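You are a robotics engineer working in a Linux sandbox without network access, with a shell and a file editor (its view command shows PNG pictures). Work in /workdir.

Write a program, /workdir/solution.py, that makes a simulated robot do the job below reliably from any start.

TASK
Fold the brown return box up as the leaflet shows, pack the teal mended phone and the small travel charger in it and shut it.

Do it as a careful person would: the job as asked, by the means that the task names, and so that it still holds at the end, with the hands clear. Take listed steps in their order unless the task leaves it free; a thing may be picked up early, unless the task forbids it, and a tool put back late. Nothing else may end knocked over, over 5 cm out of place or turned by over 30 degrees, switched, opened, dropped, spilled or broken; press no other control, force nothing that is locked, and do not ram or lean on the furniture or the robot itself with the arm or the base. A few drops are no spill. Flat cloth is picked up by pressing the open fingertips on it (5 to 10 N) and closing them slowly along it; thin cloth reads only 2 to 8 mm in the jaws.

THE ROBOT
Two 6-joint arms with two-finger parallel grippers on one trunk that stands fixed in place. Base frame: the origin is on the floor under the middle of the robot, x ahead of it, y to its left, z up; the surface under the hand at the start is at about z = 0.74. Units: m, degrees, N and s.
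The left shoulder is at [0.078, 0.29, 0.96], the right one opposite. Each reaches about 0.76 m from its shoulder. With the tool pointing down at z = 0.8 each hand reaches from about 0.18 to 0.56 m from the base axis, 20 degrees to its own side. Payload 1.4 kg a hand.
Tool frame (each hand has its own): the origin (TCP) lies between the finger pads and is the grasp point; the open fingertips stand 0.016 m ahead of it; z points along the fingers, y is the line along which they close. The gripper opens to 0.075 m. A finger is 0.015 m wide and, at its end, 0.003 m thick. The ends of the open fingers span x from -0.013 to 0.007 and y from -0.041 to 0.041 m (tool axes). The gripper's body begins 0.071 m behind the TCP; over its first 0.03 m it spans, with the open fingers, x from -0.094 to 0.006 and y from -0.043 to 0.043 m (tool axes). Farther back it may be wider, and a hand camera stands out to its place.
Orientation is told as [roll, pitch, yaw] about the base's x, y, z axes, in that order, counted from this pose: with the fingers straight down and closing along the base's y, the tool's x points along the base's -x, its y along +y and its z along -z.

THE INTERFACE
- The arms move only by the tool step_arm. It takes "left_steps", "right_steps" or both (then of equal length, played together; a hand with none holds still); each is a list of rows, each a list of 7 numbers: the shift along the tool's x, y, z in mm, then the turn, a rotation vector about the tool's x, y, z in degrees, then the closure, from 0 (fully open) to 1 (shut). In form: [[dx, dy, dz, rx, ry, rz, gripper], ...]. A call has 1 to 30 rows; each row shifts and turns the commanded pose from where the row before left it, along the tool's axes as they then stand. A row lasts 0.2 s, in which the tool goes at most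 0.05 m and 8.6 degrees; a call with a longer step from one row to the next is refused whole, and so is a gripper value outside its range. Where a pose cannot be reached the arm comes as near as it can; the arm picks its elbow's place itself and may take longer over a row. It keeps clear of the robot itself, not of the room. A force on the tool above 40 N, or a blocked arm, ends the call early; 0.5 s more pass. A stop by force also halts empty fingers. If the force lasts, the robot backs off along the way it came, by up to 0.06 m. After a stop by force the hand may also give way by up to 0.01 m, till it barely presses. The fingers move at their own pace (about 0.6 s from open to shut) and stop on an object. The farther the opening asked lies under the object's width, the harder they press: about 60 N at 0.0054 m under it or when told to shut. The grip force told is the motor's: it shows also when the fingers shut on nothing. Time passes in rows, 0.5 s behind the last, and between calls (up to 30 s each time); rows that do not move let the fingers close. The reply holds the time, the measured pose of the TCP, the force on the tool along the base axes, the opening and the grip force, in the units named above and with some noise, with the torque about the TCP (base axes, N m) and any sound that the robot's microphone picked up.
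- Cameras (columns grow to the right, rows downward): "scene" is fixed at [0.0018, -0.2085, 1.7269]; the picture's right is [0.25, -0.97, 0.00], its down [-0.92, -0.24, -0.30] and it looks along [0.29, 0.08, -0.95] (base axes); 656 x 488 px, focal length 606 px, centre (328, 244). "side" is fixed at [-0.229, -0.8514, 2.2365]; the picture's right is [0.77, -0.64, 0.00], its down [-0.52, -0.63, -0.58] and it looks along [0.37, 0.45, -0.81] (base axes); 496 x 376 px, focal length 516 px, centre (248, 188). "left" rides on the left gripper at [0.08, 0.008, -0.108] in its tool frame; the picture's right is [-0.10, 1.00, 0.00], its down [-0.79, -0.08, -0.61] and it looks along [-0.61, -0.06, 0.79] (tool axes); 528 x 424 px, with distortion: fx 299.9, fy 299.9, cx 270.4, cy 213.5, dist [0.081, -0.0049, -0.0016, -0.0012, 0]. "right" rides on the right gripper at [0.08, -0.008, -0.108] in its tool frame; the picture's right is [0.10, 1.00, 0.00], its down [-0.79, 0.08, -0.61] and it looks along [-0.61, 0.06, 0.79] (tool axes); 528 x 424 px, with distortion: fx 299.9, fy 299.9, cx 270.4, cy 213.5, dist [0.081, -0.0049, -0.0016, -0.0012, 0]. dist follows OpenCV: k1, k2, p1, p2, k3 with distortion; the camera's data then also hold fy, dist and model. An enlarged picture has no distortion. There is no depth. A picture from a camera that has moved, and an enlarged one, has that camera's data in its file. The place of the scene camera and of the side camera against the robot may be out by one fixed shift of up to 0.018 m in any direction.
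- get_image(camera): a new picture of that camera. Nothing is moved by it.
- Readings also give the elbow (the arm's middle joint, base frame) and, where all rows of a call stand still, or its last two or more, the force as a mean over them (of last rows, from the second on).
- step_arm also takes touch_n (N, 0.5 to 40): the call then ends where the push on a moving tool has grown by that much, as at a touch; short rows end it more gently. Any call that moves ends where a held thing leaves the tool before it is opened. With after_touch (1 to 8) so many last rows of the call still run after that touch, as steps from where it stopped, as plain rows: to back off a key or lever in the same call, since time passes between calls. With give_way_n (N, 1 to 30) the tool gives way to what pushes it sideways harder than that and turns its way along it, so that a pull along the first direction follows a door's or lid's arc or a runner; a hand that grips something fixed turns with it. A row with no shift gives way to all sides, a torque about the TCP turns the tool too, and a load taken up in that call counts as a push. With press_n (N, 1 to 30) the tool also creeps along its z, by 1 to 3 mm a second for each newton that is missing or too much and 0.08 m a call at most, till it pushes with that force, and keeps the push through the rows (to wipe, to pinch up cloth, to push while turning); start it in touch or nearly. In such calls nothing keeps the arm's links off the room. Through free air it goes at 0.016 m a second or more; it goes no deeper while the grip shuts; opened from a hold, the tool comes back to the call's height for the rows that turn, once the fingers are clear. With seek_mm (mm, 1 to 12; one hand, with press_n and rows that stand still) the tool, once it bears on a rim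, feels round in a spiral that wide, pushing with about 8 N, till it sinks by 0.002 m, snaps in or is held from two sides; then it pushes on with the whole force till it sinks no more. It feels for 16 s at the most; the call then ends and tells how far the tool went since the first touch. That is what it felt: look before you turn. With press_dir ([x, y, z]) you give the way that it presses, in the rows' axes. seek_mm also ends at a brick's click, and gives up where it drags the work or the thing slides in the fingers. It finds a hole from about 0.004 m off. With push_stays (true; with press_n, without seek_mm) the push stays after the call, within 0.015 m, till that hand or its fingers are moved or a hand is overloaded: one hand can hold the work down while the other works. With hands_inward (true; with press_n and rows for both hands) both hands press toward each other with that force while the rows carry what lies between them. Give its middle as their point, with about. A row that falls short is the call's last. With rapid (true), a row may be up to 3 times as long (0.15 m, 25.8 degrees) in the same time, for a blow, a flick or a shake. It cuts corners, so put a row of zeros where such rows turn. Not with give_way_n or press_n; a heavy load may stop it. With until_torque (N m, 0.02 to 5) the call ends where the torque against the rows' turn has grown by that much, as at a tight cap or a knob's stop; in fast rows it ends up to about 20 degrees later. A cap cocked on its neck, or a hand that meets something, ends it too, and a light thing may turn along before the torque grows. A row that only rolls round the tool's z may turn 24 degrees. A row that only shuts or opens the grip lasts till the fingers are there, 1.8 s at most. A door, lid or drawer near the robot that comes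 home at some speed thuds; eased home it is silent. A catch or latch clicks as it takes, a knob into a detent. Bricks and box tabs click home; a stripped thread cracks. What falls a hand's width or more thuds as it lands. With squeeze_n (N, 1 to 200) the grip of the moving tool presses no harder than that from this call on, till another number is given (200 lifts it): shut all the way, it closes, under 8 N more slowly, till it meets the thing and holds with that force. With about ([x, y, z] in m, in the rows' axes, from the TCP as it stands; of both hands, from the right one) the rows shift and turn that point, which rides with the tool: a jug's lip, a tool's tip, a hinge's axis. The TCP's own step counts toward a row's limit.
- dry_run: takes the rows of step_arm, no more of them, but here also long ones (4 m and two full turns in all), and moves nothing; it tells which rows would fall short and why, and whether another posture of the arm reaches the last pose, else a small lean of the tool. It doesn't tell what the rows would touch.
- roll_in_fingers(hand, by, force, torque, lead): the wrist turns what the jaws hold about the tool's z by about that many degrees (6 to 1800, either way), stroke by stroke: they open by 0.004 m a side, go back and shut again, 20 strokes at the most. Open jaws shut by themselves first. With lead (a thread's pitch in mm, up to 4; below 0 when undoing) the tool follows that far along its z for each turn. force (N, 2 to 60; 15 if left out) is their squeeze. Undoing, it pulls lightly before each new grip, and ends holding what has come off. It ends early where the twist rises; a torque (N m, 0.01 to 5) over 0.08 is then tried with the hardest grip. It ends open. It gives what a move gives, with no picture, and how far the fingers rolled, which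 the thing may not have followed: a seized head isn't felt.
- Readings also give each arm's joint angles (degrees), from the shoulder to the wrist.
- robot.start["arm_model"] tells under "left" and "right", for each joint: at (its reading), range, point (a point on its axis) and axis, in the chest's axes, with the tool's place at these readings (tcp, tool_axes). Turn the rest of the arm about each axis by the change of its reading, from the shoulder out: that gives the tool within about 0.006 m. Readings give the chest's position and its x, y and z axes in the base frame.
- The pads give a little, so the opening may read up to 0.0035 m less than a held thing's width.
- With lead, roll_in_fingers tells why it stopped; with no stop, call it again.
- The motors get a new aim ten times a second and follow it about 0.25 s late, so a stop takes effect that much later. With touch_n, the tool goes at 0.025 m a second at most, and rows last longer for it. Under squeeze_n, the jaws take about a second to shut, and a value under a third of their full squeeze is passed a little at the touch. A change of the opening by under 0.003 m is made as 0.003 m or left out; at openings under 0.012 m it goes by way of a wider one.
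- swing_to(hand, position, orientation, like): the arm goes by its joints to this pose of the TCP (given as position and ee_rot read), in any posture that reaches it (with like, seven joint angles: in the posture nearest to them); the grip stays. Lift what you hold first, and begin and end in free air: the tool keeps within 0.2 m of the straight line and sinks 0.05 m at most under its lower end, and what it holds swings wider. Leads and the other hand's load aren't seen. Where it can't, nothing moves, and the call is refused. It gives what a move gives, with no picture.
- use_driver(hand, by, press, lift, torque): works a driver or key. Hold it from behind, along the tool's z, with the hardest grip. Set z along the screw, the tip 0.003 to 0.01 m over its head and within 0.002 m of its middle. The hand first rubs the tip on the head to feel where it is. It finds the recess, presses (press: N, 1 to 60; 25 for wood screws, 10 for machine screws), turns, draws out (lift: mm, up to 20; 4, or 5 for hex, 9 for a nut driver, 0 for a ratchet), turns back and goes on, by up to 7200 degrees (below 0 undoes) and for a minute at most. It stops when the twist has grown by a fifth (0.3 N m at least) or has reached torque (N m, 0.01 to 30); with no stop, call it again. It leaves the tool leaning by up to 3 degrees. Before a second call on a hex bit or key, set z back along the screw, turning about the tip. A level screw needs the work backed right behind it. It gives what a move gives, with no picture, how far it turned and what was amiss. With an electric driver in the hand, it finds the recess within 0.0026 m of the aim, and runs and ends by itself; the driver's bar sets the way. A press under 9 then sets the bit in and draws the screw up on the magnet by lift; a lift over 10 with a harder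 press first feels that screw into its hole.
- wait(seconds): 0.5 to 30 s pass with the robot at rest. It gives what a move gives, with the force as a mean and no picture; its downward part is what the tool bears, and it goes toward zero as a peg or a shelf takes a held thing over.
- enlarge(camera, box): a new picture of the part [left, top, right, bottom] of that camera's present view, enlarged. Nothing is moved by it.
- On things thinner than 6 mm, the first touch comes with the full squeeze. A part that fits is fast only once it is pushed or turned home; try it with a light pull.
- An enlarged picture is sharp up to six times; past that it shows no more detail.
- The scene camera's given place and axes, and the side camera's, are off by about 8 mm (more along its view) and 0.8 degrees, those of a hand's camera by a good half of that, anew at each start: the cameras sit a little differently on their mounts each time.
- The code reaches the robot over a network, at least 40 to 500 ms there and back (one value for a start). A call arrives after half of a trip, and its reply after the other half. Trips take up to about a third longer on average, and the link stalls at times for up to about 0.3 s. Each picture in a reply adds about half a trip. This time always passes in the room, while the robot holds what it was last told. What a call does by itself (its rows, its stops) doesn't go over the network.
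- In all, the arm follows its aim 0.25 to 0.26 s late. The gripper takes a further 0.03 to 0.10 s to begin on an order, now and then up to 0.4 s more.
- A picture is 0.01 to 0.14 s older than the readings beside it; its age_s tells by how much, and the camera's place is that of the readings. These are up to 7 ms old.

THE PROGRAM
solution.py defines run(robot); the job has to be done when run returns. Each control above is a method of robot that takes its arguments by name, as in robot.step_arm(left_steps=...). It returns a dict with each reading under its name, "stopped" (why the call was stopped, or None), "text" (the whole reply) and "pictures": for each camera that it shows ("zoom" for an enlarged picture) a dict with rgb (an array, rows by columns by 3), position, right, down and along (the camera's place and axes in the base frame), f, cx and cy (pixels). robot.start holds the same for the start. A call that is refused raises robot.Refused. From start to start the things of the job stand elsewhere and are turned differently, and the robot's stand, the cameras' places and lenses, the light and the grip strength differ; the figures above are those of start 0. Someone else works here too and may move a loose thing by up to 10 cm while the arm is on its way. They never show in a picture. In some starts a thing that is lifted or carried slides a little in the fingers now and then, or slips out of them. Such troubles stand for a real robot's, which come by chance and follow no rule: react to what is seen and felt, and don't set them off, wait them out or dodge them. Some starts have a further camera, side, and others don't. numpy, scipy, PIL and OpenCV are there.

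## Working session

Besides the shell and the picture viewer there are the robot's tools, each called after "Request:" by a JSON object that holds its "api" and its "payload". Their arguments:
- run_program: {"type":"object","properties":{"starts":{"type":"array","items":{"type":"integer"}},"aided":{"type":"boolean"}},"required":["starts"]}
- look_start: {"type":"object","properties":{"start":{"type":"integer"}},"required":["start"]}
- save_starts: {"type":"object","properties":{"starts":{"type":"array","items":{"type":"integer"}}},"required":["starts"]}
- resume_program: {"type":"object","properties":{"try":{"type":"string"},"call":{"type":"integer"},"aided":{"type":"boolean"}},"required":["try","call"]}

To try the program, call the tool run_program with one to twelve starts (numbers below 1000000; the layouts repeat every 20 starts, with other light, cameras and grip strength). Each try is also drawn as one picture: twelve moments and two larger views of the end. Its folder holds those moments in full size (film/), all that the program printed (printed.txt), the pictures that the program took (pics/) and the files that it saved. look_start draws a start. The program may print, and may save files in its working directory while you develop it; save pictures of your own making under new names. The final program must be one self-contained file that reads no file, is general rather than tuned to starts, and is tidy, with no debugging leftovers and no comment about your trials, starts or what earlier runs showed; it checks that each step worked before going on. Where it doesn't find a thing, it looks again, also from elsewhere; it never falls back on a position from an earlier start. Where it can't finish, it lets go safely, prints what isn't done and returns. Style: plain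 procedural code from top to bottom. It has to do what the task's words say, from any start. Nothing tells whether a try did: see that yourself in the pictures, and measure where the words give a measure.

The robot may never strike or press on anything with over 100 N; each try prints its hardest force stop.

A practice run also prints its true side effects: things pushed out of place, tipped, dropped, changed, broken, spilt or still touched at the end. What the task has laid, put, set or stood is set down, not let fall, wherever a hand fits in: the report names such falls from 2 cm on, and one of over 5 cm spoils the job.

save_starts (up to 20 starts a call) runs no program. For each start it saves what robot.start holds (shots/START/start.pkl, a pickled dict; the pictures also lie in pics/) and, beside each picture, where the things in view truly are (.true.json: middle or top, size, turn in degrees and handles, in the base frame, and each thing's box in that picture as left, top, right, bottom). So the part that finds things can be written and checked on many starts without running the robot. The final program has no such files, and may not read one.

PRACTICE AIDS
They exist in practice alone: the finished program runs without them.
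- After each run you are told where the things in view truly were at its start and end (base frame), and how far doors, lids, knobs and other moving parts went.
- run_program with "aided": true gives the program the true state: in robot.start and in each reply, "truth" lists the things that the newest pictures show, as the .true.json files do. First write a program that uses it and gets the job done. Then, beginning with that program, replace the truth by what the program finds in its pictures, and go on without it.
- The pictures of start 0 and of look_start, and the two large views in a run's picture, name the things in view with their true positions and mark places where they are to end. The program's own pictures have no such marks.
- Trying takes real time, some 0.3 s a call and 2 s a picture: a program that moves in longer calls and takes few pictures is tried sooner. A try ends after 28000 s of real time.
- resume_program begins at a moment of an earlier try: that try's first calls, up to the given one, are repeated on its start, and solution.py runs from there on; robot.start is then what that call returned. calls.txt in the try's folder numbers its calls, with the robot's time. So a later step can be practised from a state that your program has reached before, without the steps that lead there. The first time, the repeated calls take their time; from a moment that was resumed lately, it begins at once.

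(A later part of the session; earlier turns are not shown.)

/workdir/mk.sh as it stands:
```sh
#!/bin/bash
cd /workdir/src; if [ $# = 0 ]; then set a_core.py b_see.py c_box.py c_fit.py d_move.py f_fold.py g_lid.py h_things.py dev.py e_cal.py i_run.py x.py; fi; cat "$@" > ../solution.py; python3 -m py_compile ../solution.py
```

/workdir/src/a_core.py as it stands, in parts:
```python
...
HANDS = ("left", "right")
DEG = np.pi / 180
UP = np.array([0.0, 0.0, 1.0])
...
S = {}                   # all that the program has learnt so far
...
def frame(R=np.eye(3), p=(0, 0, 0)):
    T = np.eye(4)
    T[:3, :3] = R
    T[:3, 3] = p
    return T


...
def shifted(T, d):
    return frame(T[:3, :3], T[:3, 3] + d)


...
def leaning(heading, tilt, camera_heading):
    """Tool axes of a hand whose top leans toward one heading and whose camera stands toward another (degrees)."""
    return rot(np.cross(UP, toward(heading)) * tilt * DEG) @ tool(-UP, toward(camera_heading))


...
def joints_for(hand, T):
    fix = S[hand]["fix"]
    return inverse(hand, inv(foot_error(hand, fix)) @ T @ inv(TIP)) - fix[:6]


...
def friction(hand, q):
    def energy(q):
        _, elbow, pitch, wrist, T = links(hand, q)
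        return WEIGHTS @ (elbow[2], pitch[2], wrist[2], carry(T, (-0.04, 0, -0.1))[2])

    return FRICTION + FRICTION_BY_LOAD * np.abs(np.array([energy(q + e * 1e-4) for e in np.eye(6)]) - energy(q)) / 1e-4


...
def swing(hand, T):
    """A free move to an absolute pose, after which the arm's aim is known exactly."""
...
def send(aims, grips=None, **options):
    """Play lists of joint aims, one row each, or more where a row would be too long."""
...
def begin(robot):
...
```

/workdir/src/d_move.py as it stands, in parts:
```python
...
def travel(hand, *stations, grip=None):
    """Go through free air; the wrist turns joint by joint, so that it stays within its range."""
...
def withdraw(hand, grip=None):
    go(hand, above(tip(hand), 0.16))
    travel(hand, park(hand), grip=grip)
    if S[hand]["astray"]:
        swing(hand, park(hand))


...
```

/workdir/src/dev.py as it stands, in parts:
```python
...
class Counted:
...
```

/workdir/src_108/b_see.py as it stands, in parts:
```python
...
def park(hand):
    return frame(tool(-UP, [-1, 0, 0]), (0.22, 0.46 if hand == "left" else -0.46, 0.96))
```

```bash
cd /workdir; head -32 runs/119_start5/printed.txt | cut -c1-150; ls w; head -5 runs/119_start5/calls.txt; sed -n 150,156p runs/119_start5/calls.txt | cut -c1-250
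```

```text
under r[113  -1  -3] w0 Fz6 box+0-1+0t8 | Lside 69 
pinned l[ 5 -1 -4] w0 Fz22 r[113  -1  -3] w0 Fz6 box-1-1+0t0 | Lside 69, Rside 13 
w0 [112.    0.4   3.7] [ 2.2  0.4 -1. ] F [ 3.8  0.8 -4.6] box-1-1+0t0 Rside 19, Lside 69
w0 [106.9   0.9  14.1] [-2.   0.9  5.4] F [ 4.1 -0.  -4.1] box-2-0+0t0 Rside 36, Lside 69
w0 [105.6   0.9  16.1] [-3.3  0.9  7.4] F [ 4.6  0.9 -3.2] box-2-0+0t0 Rside 39, Lside 69
w0 [105.1   0.9  16.6] [-3.8  0.9  7.9] F [ 2.6  1.  -3.3] box-2-0+0t0 Rside 40, Lside 69
w0 [104.9   1.2  16.6] [-4.   1.2  7.9] F [ 3.7  1.7 -1.3] box-2-0+0t0 Rside 41, Lside 69
w0 [105.1   1.3  14.6] [-3.8  1.3  5.9] F [ 1.   2.7 -1.7] box-2-0+0t0 Rside 39, Lside 69
w0 [105.3   1.5  14.1] [-2.1  1.5  1.4] F [ 4.2  0.1 -0.7] box-2-0+0t0 Rside 38, Lside 69
w0 [106.5   1.5  12.7] [ 1.1  1.5 -3.7] F [ 3.5 -0.4 -2.7] box-2-0+0t0 Rside 36, Lside 69
w0 [106.4   1.5  13. ] [ 1.   1.5 -3.4] F [ 2.2 -0.9 -3.6] box-2-0+0t0 Rside 36, Lside 69
w0 [104.7   1.3  16.1] [ 1.9  1.3 -3.7] F [ 3.  -0.4 -2.5] box-3+0+0t0 Rside 41, Lside 69
w0 [104.8   1.3  16.5] [ 2.   1.3 -3.4] F [ 0.3  2.4 -3.4] box-3+0+0t0 Rside 41, Lside 69
w0 [104.4   0.8  16.9] [ 1.6  0.8 -3. ] F [ 3.3 -0.1 -2.8] box-3+0+0t0 Rside 41, Lside 69
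w0 [103.7   0.2  18.2] [ 3.9  0.2 -4.8] F [ 5.5 -0.7 -1.5] box-2+1+0t0 Rside 43, Lside 69
w0 [100.1   0.1  22. ] [ 0.3  0.1 -0.9] F [ 3.1 -0.9 -4.4] box-2+1+0t0 Rside 51, Lside 69
w0 [97.9 -0.9 20.8] [ 1.6 -0.9 -4.8] F [ 6.3 -2.   0.2] box-2+1+0t0 Rside 51, Lside 69
w0 [97.7 -1.1 20.3] [ 1.4 -1.1 -5.3] F [ 5.2  0.7 -0.6] box-2+1+0t0 Rside 51, Lside 69
w0 [97.4 -1.1 19.6] [ 1.1 -1.1 -6. ] F [ 4.2  0.7 -0.6] box-2+1+0t0 Rside 51, Lside 69
w0 [96.8 -0.9 20.2] [ 0.5 -0.9 -5.4] F [ 2.6  3.8 -2.3] box-3+1+0t0 Rside 52, Lside 69
w0 [96.5 -0.9 20.6] [ 0.2 -0.9 -5. ] F [ 2.5  3.8 -2.1] box-3+1+0t0 Rside 52, Lside 69
w0 [96.1 -1.1 20. ] [ 3.7 -1.1 -7.8] F [ 3.5  3.6 -1.9] box-3+1+0t0 Rside 52, Lside 69
w0 [95.3 -1.2 20.5] [ 2.9 -1.2 -7.2] F [ 3.1  3.3 -2.7] box-3+1+0t0 Rside 54, Lside 69
w0 [94.3 -1.6 20.8] [ 1.9 -1.6 -6.9] F [ 3.   2.  -3.1] box-3+1+0t0 Rside 55, Lside 69
w0 [92.8 -2.  22.1] [ 0.3 -2.  -5.6] F [ 4.5 -0.6 -4.4] box-3+1+0t0 Rside 59, Lside 69
w0 [92.5 -1.9 23. ] [ 0.  -1.9 -4.7] F [ 2.5  0.4 -3.1] box-3+1+0t0 Rside 60, Lside 69
w0 [90.1 -2.1 26.6] [ 1.8 -2.1 -2.7] F [ 4.2 -0.5 -2.7] box-3+2+0t0 Rside 67, Lside 69
w0 [67.1 -2.  56.8] [-16.9  -2.   26.6] F [-0.9  1.6  0.2] box-3+2+0t0 Rside 37, Lside 69
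w0 [65.  -8.3 55.9] [-18.9  -8.3  25.6] F [-2.7  2.  -1. ] box-4+2+0t0 Rside 37, Lside 69
w0 [84.9  2.3 36.2] [1.  2.3 5.9] F [-1.7  3.  -0.2] box-4+2+0t0 Rside 37, Lside 69
w0 [86.4  3.4 33.4] [2.5 3.4 3.2] F [ 2.9 -1.7  0.1] box-4+2+0t0 Rside 37, Lside 69
w0 [84.5  5.4 37.4] [0.6 5.4 7.1] F [ 1.5 -2.   0.7] box-4+2+0t0 Rside 37, Lside 69
a.png
b.png
base.py
body.pkl
cal.pkl
crop.py
e1.py
feat.py
geo.py
kin.py
lay.pkl
lay.py
lib.py
m.png
mont.py
off.py
rect.png
rect.py
sc0.png
sc12.png
sc16.png
sc4.png
sc8.png
sol_a.py
t1.py
t10.py
t11.py
t12.py
t13.py
t14.py
t15.py
t2.py
t20.py
t21.py
t22.py
t23.py
t24.py
t25.py
t26.py
t27.py
t28.py
t29.py
t3.py
t30.py
t31.py
t32.py
t33.py
t34.py
t4.py
t40.py
t41.py
t42.py
t43.py
t5.py
t6.py
t7.py
t8.py
t9.py
1 0.9 s swing_to
2 1.9 s swing_to
3 2.0 s get_image
4 2.1 s enlarge
5 4.8 s step_arm
150 229.8 s step_arm
151 229.9 s dry_run
152 231.0 s step_arm
153 232.3 s step_arm
154 234.1 s step_arm
155 234.9 s step_arm
156 235.7 s step_arm
```

```bash
cd /workdir; cat > src/x.py <<'E'


def run(robot):
    begin(Counted(robot))
    for hand in HANDS:
        swing(hand, park(hand))
    log = []
    for hand, s in (("left", 1), ("right", -1)):
        for p, lean in (((0.33, s * 0.2, 0.86), 20), ((0.42, -s * 0.15, 0.86), 50)):
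            T = frame(leaning(s * 90, lean, 180), p)
            travel(hand, shifted(T, UP * 0.05), T)
            q0 = joints_for(hand, T)
            out = []
            for sense in (-1, 1, -1):
                a = q0 + sense * np.array([1.5, 2.5, -2, -2.5, 2.5, 2.5]) * DEG
                send({hand: list(np.linspace(S[hand]["aim"], a, 7)[1:])})
                out.append((a - S[hand]["q"]) / DEG)
            print(hand[0], lean, "model", (friction(hand, q0) / DEG).round(2).tolist(), "half", np.abs((out[1] - out[2]) / 2).round(2).tolist(), "mid", ((out[1] + out[2]) / 2).round(2).tolist())
        withdraw(hand)
E
./mk.sh
```

```text
(no output)
```

Request:
{"api": "run_program", "payload": {"starts": [5,20,8], "aided": true}}

```text
start 5: the program ran to its end; ended at 46 s after 22 calls; force stops 0; side effects: none; picture: runs/122_start5/film.png
truly, at the start (base frame, m): brown return box middle [0.481, 0.249, 0.747], turned 134.0 degrees; teal mended phone middle [0.525, -0.035, 0.754], turned 40.0 degrees; brown return box inside top [0.479, 0.248, 0.749], turned 134.0 degrees; small travel charger middle [0.305, -0.094, 0.757], turned -83.0 degrees; brown return box right side middle [0.41, 0.321, 0.747], turned to 0.0 degrees (shut 90.0, open 0.0); brown return box right back ear middle [0.352, 0.265, 0.747], turned to 0.0 degrees (shut 90.0, open 0.0); brown return box right front ear middle [0.469, 0.379, 0.747], turned to -0.0 degrees (shut 90.0, open 0.0); brown return box right lid wing middle [0.303, 0.202, 0.747], turned to 0.0 degrees (shut 90.0, open 0.0)
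truly, at the end (base frame, m): brown return box middle [0.481, 0.249, 0.747], turned 134.0 degrees; teal mended phone middle [0.525, -0.035, 0.754], turned 40.0 degrees; brown return box inside top [0.479, 0.248, 0.749], turned 134.0 degrees; small travel charger middle [0.305, -0.094, 0.757], turned -83.0 degrees; brown return box right back ear middle [0.352, 0.265, 0.747], turned to 0.0 degrees (shut 90.0, open 0.0); brown return box right side middle [0.41, 0.321, 0.747], turned to 0.0 degrees (shut 90.0, open 0.0); brown return box right front ear middle [0.469, 0.379, 0.747], turned to -0.0 degrees (shut 90.0, open 0.0); brown return box right lid wing middle [0.303, 0.202, 0.747], turned to 0.0 degrees (shut 90.0, open 0.0); brown return box back wall middle [0.422, 0.192, 0.747], turned to -0.0 degrees (shut 90.0, open 0.0); brown return box lid middle [0.368, 0.139, 0.747], turned to 0.0 degrees (shut 90.0, open 0.0); brown return box front wall middle [0.539, 0.306, 0.747], turned to -0.0 degrees (shut 90.0, open 0.0); brown return box wall top middle [0.555, 0.322, 0.747], turned to 0.0 degrees (shut 90.0, open 0.0); brown return box inner wall middle [0.571, 0.338, 0.747], turned to 0.0 degrees (shut 90.0, open 0.0); brown return box lid flap middle [0.317, 0.089, 0.747], turned to 0.0 degrees (shut 90.0, open 0.0)
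truly, parts that move: brown return box right side turns from 90 (shut) to 0 (open) degrees: 0 at the start, 0 to 0 on the way, 0 at the end; brown return box right back ear turns from 90 (shut) to 0 (open) degrees: 0 at the start, 0 to 0 on the way, 0 at the end; brown return box right front ear turns from 90 (shut) to 0 (open) degrees: -0 at the start, -0 to -0 on the way, -0 at the end; brown return box right lid wing turns from 90 (shut) to 0 (open) degrees: 0 at the start, 0 to 0 on the way, 0 at the end; brown return box back wall turns from 90 (shut) to 0 (open) degrees: -0 at the start, -0 to -0 on the way, -0 at the end; brown return box lid turns from 90 (shut) to 0 (open) degrees: 0 at the start, 0 to 0 on the way, 0 at the end; brown return box front wall turns from 90 (shut) to 0 (open) degrees: -0 at the start, -0 to -0 on the way, -0 at the end; brown return box wall top turns from 90 (shut) to 0 (open) degrees: 0 at the start, 0 to 0 on the way, 0 at the end
l 20 model [0.31, 0.96, 0.73, 0.51, 0.73, 0.6] half [0.49, 0.95, 0.62, 0.44, 1.0, 0.59] mid [-0.05, -0.09, -0.04, -0.2, 0.05, -0.03]
l 50 model [0.31, 1.5, 0.77, 0.77, 0.81, 0.6] half [0.29, 1.67, 0.96, 0.78, 1.19, 0.7] mid [0.03, -0.14, -0.34, 0.09, 0.11, -0.05]
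r 20 model [0.31, 0.96, 0.73, 0.51, 0.73, 0.6] half [0.44, 1.01, 0.88, 0.56, 0.99, 0.64] mid [-0.03, -0.12, -0.07, 0.02, -0.08, 0.04]
r 50 model [0.31, 1.5, 0.77, 0.77, 0.81, 0.6] half [0.28, 1.45, 0.73, 1.04, 1.1, 0.7] mid [-0.02, -0.04, -0.21, 0.18, -0.16, -0.09]

start 20: the program ran to its end; ended at 46 s after 22 calls; force stops 0; side effects: none; picture: runs/122_start20/film.png
truly, at the start (base frame, m): brown return box middle [0.461, 0.104, 0.747], turned 41.0 degrees; teal mended phone middle [0.468, -0.189, 0.754], turned 89.0 degrees; brown return box inside top [0.46, 0.105, 0.749], turned 41.0 degrees; small travel charger middle [0.251, -0.179, 0.757], turned -36.0 degrees; brown return box lid flap middle [0.311, 0.277, 0.747], turned to -0.0 degrees (shut 90.0, open 0.0); brown return box right lid wing middle [0.425, 0.284, 0.747], turned to 0.0 degrees (shut 90.0, open 0.0); brown return box lid middle [0.358, 0.223, 0.747], turned to -0.0 degrees (shut 90.0, open 0.0); brown return box left lid wing middle [0.287, 0.165, 0.747], turned to 0.0 degrees (shut 90.0, open 0.0); brown return box right back ear middle [0.484, 0.23, 0.747], turned to 0.0 degrees (shut 90.0, open 0.0); brown return box back wall middle [0.408, 0.165, 0.747], turned to -0.0 degrees (shut 90.0, open 0.0); leaflet middle [0.617, -0.302, 0.879], turned -93.0 degrees; brown return box left back ear middle [0.332, 0.099, 0.747], turned to 0.0 degrees (shut 90.0, open 0.0); black work board middle [0.466, -0.148, 0.743], turned -93.0 degrees
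truly, at the end (base frame, m): brown return box middle [0.461, 0.104, 0.747], turned 41.0 degrees; teal mended phone middle [0.468, -0.189, 0.754], turned 89.0 degrees; brown return box inside top [0.46, 0.105, 0.749], turned 41.0 degrees; small travel charger middle [0.251, -0.179, 0.757], turned -36.0 degrees; brown return box lid flap middle [0.311, 0.277, 0.747], turned to -0.0 degrees (shut 90.0, open 0.0); brown return box right lid wing middle [0.425, 0.284, 0.747], turned to 0.0 degrees (shut 90.0, open 0.0); brown return box lid middle [0.358, 0.223, 0.747], turned to -0.0 degrees (shut 90.0, open 0.0); brown return box left lid wing middle [0.287, 0.165, 0.747], turned to 0.0 degrees (shut 90.0, open 0.0); brown return box back wall middle [0.408, 0.165, 0.747], turned to -0.0 degrees (shut 90.0, open 0.0); brown return box right back ear middle [0.484, 0.23, 0.747], turned to 0.0 degrees (shut 90.0, open 0.0); brown return box left back ear middle [0.332, 0.099, 0.747], turned to 0.0 degrees (shut 90.0, open 0.0); leaflet middle [0.617, -0.302, 0.879], turned -93.0 degrees
truly, parts that move: brown return box lid flap turns from 90 (shut) to 0 (open) degrees: -0 at the start, -0 to -0 on the way, -0 at the end; brown return box right lid wing turns from 90 (shut) to 0 (open) degrees: 0 at the start, 0 to 0 on the way, 0 at the end; brown return box lid turns from 90 (shut) to 0 (open) degrees: -0 at the start, -0 to -0 on the way, -0 at the end; brown return box left lid wing turns from 90 (shut) to 0 (open) degrees: 0 at the start, 0 to 0 on the way, 0 at the end; brown return box right back ear turns from 90 (shut) to 0 (open) degrees: 0 at the start, 0 to 0 on the way, 0 at the end; brown return box back wall turns from 90 (shut) to 0 (open) degrees: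 -0 at the start, -0 to -0 on the way, -0 at the end; brown return box left back ear turns from 90 (shut) to 0 (open) degrees: 0 at the start, 0 to 0 on the way, 0 at the end; brown return box left side turns from 90 (shut) to 0 (open) degrees: -0 at the start, -0 to -0 on the way, -0 at the end
l 20 model [0.31, 0.96, 0.73, 0.51, 0.73, 0.6] half [0.25, 1.08, 0.86, 0.76, 0.84, 0.61] mid [-0.08, -0.17, -0.17, 0.09, 0.07, -0.22]
l 50 model [0.31, 1.5, 0.77, 0.77, 0.81, 0.6] half [0.34, 1.62, 1.16, 0.89, 1.24, 0.81] mid [-0.04, -0.31, -0.17, -0.1, 0.02, 0.01]
r 20 model [0.31, 0.96, 0.73, 0.51, 0.73, 0.6] half [0.57, 1.11, 0.92, 0.78, 1.0, 0.94] mid [-0.14, -0.01, -0.15, -0.0, -0.16, -0.13]
r 50 model [0.31, 1.5, 0.77, 0.77, 0.81, 0.6] half [0.37, 1.72, 1.13, 0.76, 1.11, 0.67] mid [0.04, -0.23, -0.1, 0.02, -0.1, -0.05]

start 8: the program ran to its end; ended at 52 s after 22 calls; force stops 0; side effects: none; picture: runs/122_start8/film.png
truly, at the start (base frame, m): brown return box middle [0.536, 0.14, 0.747], turned 144.0 degrees; teal mended phone middle [0.603, -0.223, 0.754], turned 87.0 degrees; brown return box inside top [0.535, 0.139, 0.749], turned 144.0 degrees; small travel charger middle [0.392, -0.221, 0.757], turned -114.0 degrees; brown return box right front ear middle [0.502, 0.266, 0.747], turned to -0.0 degrees (shut 90.0, open 0.0); brown return box right side middle [0.454, 0.2, 0.747], turned to 0.0 degrees (shut 90.0, open 0.0); brown return box right back ear middle [0.407, 0.134, 0.747], turned to 0.0 degrees (shut 90.0, open 0.0); brown return box wall top middle [0.597, 0.224, 0.747], turned to -0.0 degrees (shut 90.0, open 0.0); brown return box front wall middle [0.583, 0.206, 0.747], turned to -0.0 degrees (shut 90.0, open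 0.0); brown return box inner wall middle [0.61, 0.243, 0.747], turned to -0.0 degrees (shut 90.0, open 0.0); brown return box right lid wing middle [0.368, 0.064, 0.747], turned to 0.0 degrees (shut 90.0, open 0.0)
truly, at the end (base frame, m): brown return box middle [0.536, 0.14, 0.747], turned 144.0 degrees; teal mended phone middle [0.603, -0.223, 0.754], turned 87.0 degrees; brown return box inside top [0.535, 0.139, 0.749], turned 144.0 degrees; small travel charger middle [0.392, -0.221, 0.757], turned -114.0 degrees; brown return box right front ear middle [0.502, 0.266, 0.747], turned to -0.0 degrees (shut 90.0, open 0.0); brown return box right side middle [0.454, 0.2, 0.747], turned to 0.0 degrees (shut 90.0, open 0.0); brown return box right back ear middle [0.407, 0.134, 0.747], turned to 0.0 degrees (shut 90.0, open 0.0)
truly, parts that move: brown return box right front ear turns from 90 (shut) to 0 (open) degrees: -0 at the start, -0 to -0 on the way, -0 at the end; brown return box right side turns from 90 (shut) to 0 (open) degrees: 0 at the start, 0 to 0 on the way, 0 at the end; brown return box right back ear turns from 90 (shut) to 0 (open) degrees: 0 at the start, 0 to 0 on the way, 0 at the end; brown return box wall top turns from 90 (shut) to 0 (open) degrees: -0 at the start, -0 to -0 on the way, -0 at the end; brown return box front wall turns from 90 (shut) to 0 (open) degrees: -0 at the start, -0 to -0 on the way, -0 at the end; brown return box inner wall turns from 90 (shut) to 0 (open) degrees: -0 at the start, -0 to -0 on the way, -0 at the end; brown return box right lid wing turns from 90 (shut) to 0 (open) degrees: 0 at the start, 0 to 0 on the way, 0 at the end; brown return box back wall turns from 90 (shut) to 0 (open) degrees: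 -0 at the start, -0 to -0 on the way, -0 at the end
l 20 model [0.31, 0.96, 0.73, 0.51, 0.73, 0.6] half [0.31, 0.79, 0.69, 0.43, 0.97, 0.68] mid [0.01, -0.04, -0.23, -0.05, 0.16, -0.13]
l 50 model [0.31, 1.5, 0.77, 0.77, 0.81, 0.6] half [0.25, 1.48, 0.63, 1.29, 1.0, 0.65] mid [-0.05, -0.3, -0.2, 0.15, 0.15, -0.06]
r 20 model [0.31, 0.96, 0.73, 0.51, 0.73, 0.6] half [0.33, 0.95, 0.77, 0.63, 0.79, 0.64] mid [0.12, -0.24, 0.07, -0.12, -0.06, 0.1]
r 50 model [0.31, 1.5, 0.77, 0.77, 0.81, 0.6] half [0.35, 1.63, 1.16, 0.9, 1.06, 0.84] mid [-0.0, -0.28, -0.21, -0.03, -0.05, -0.0]
```

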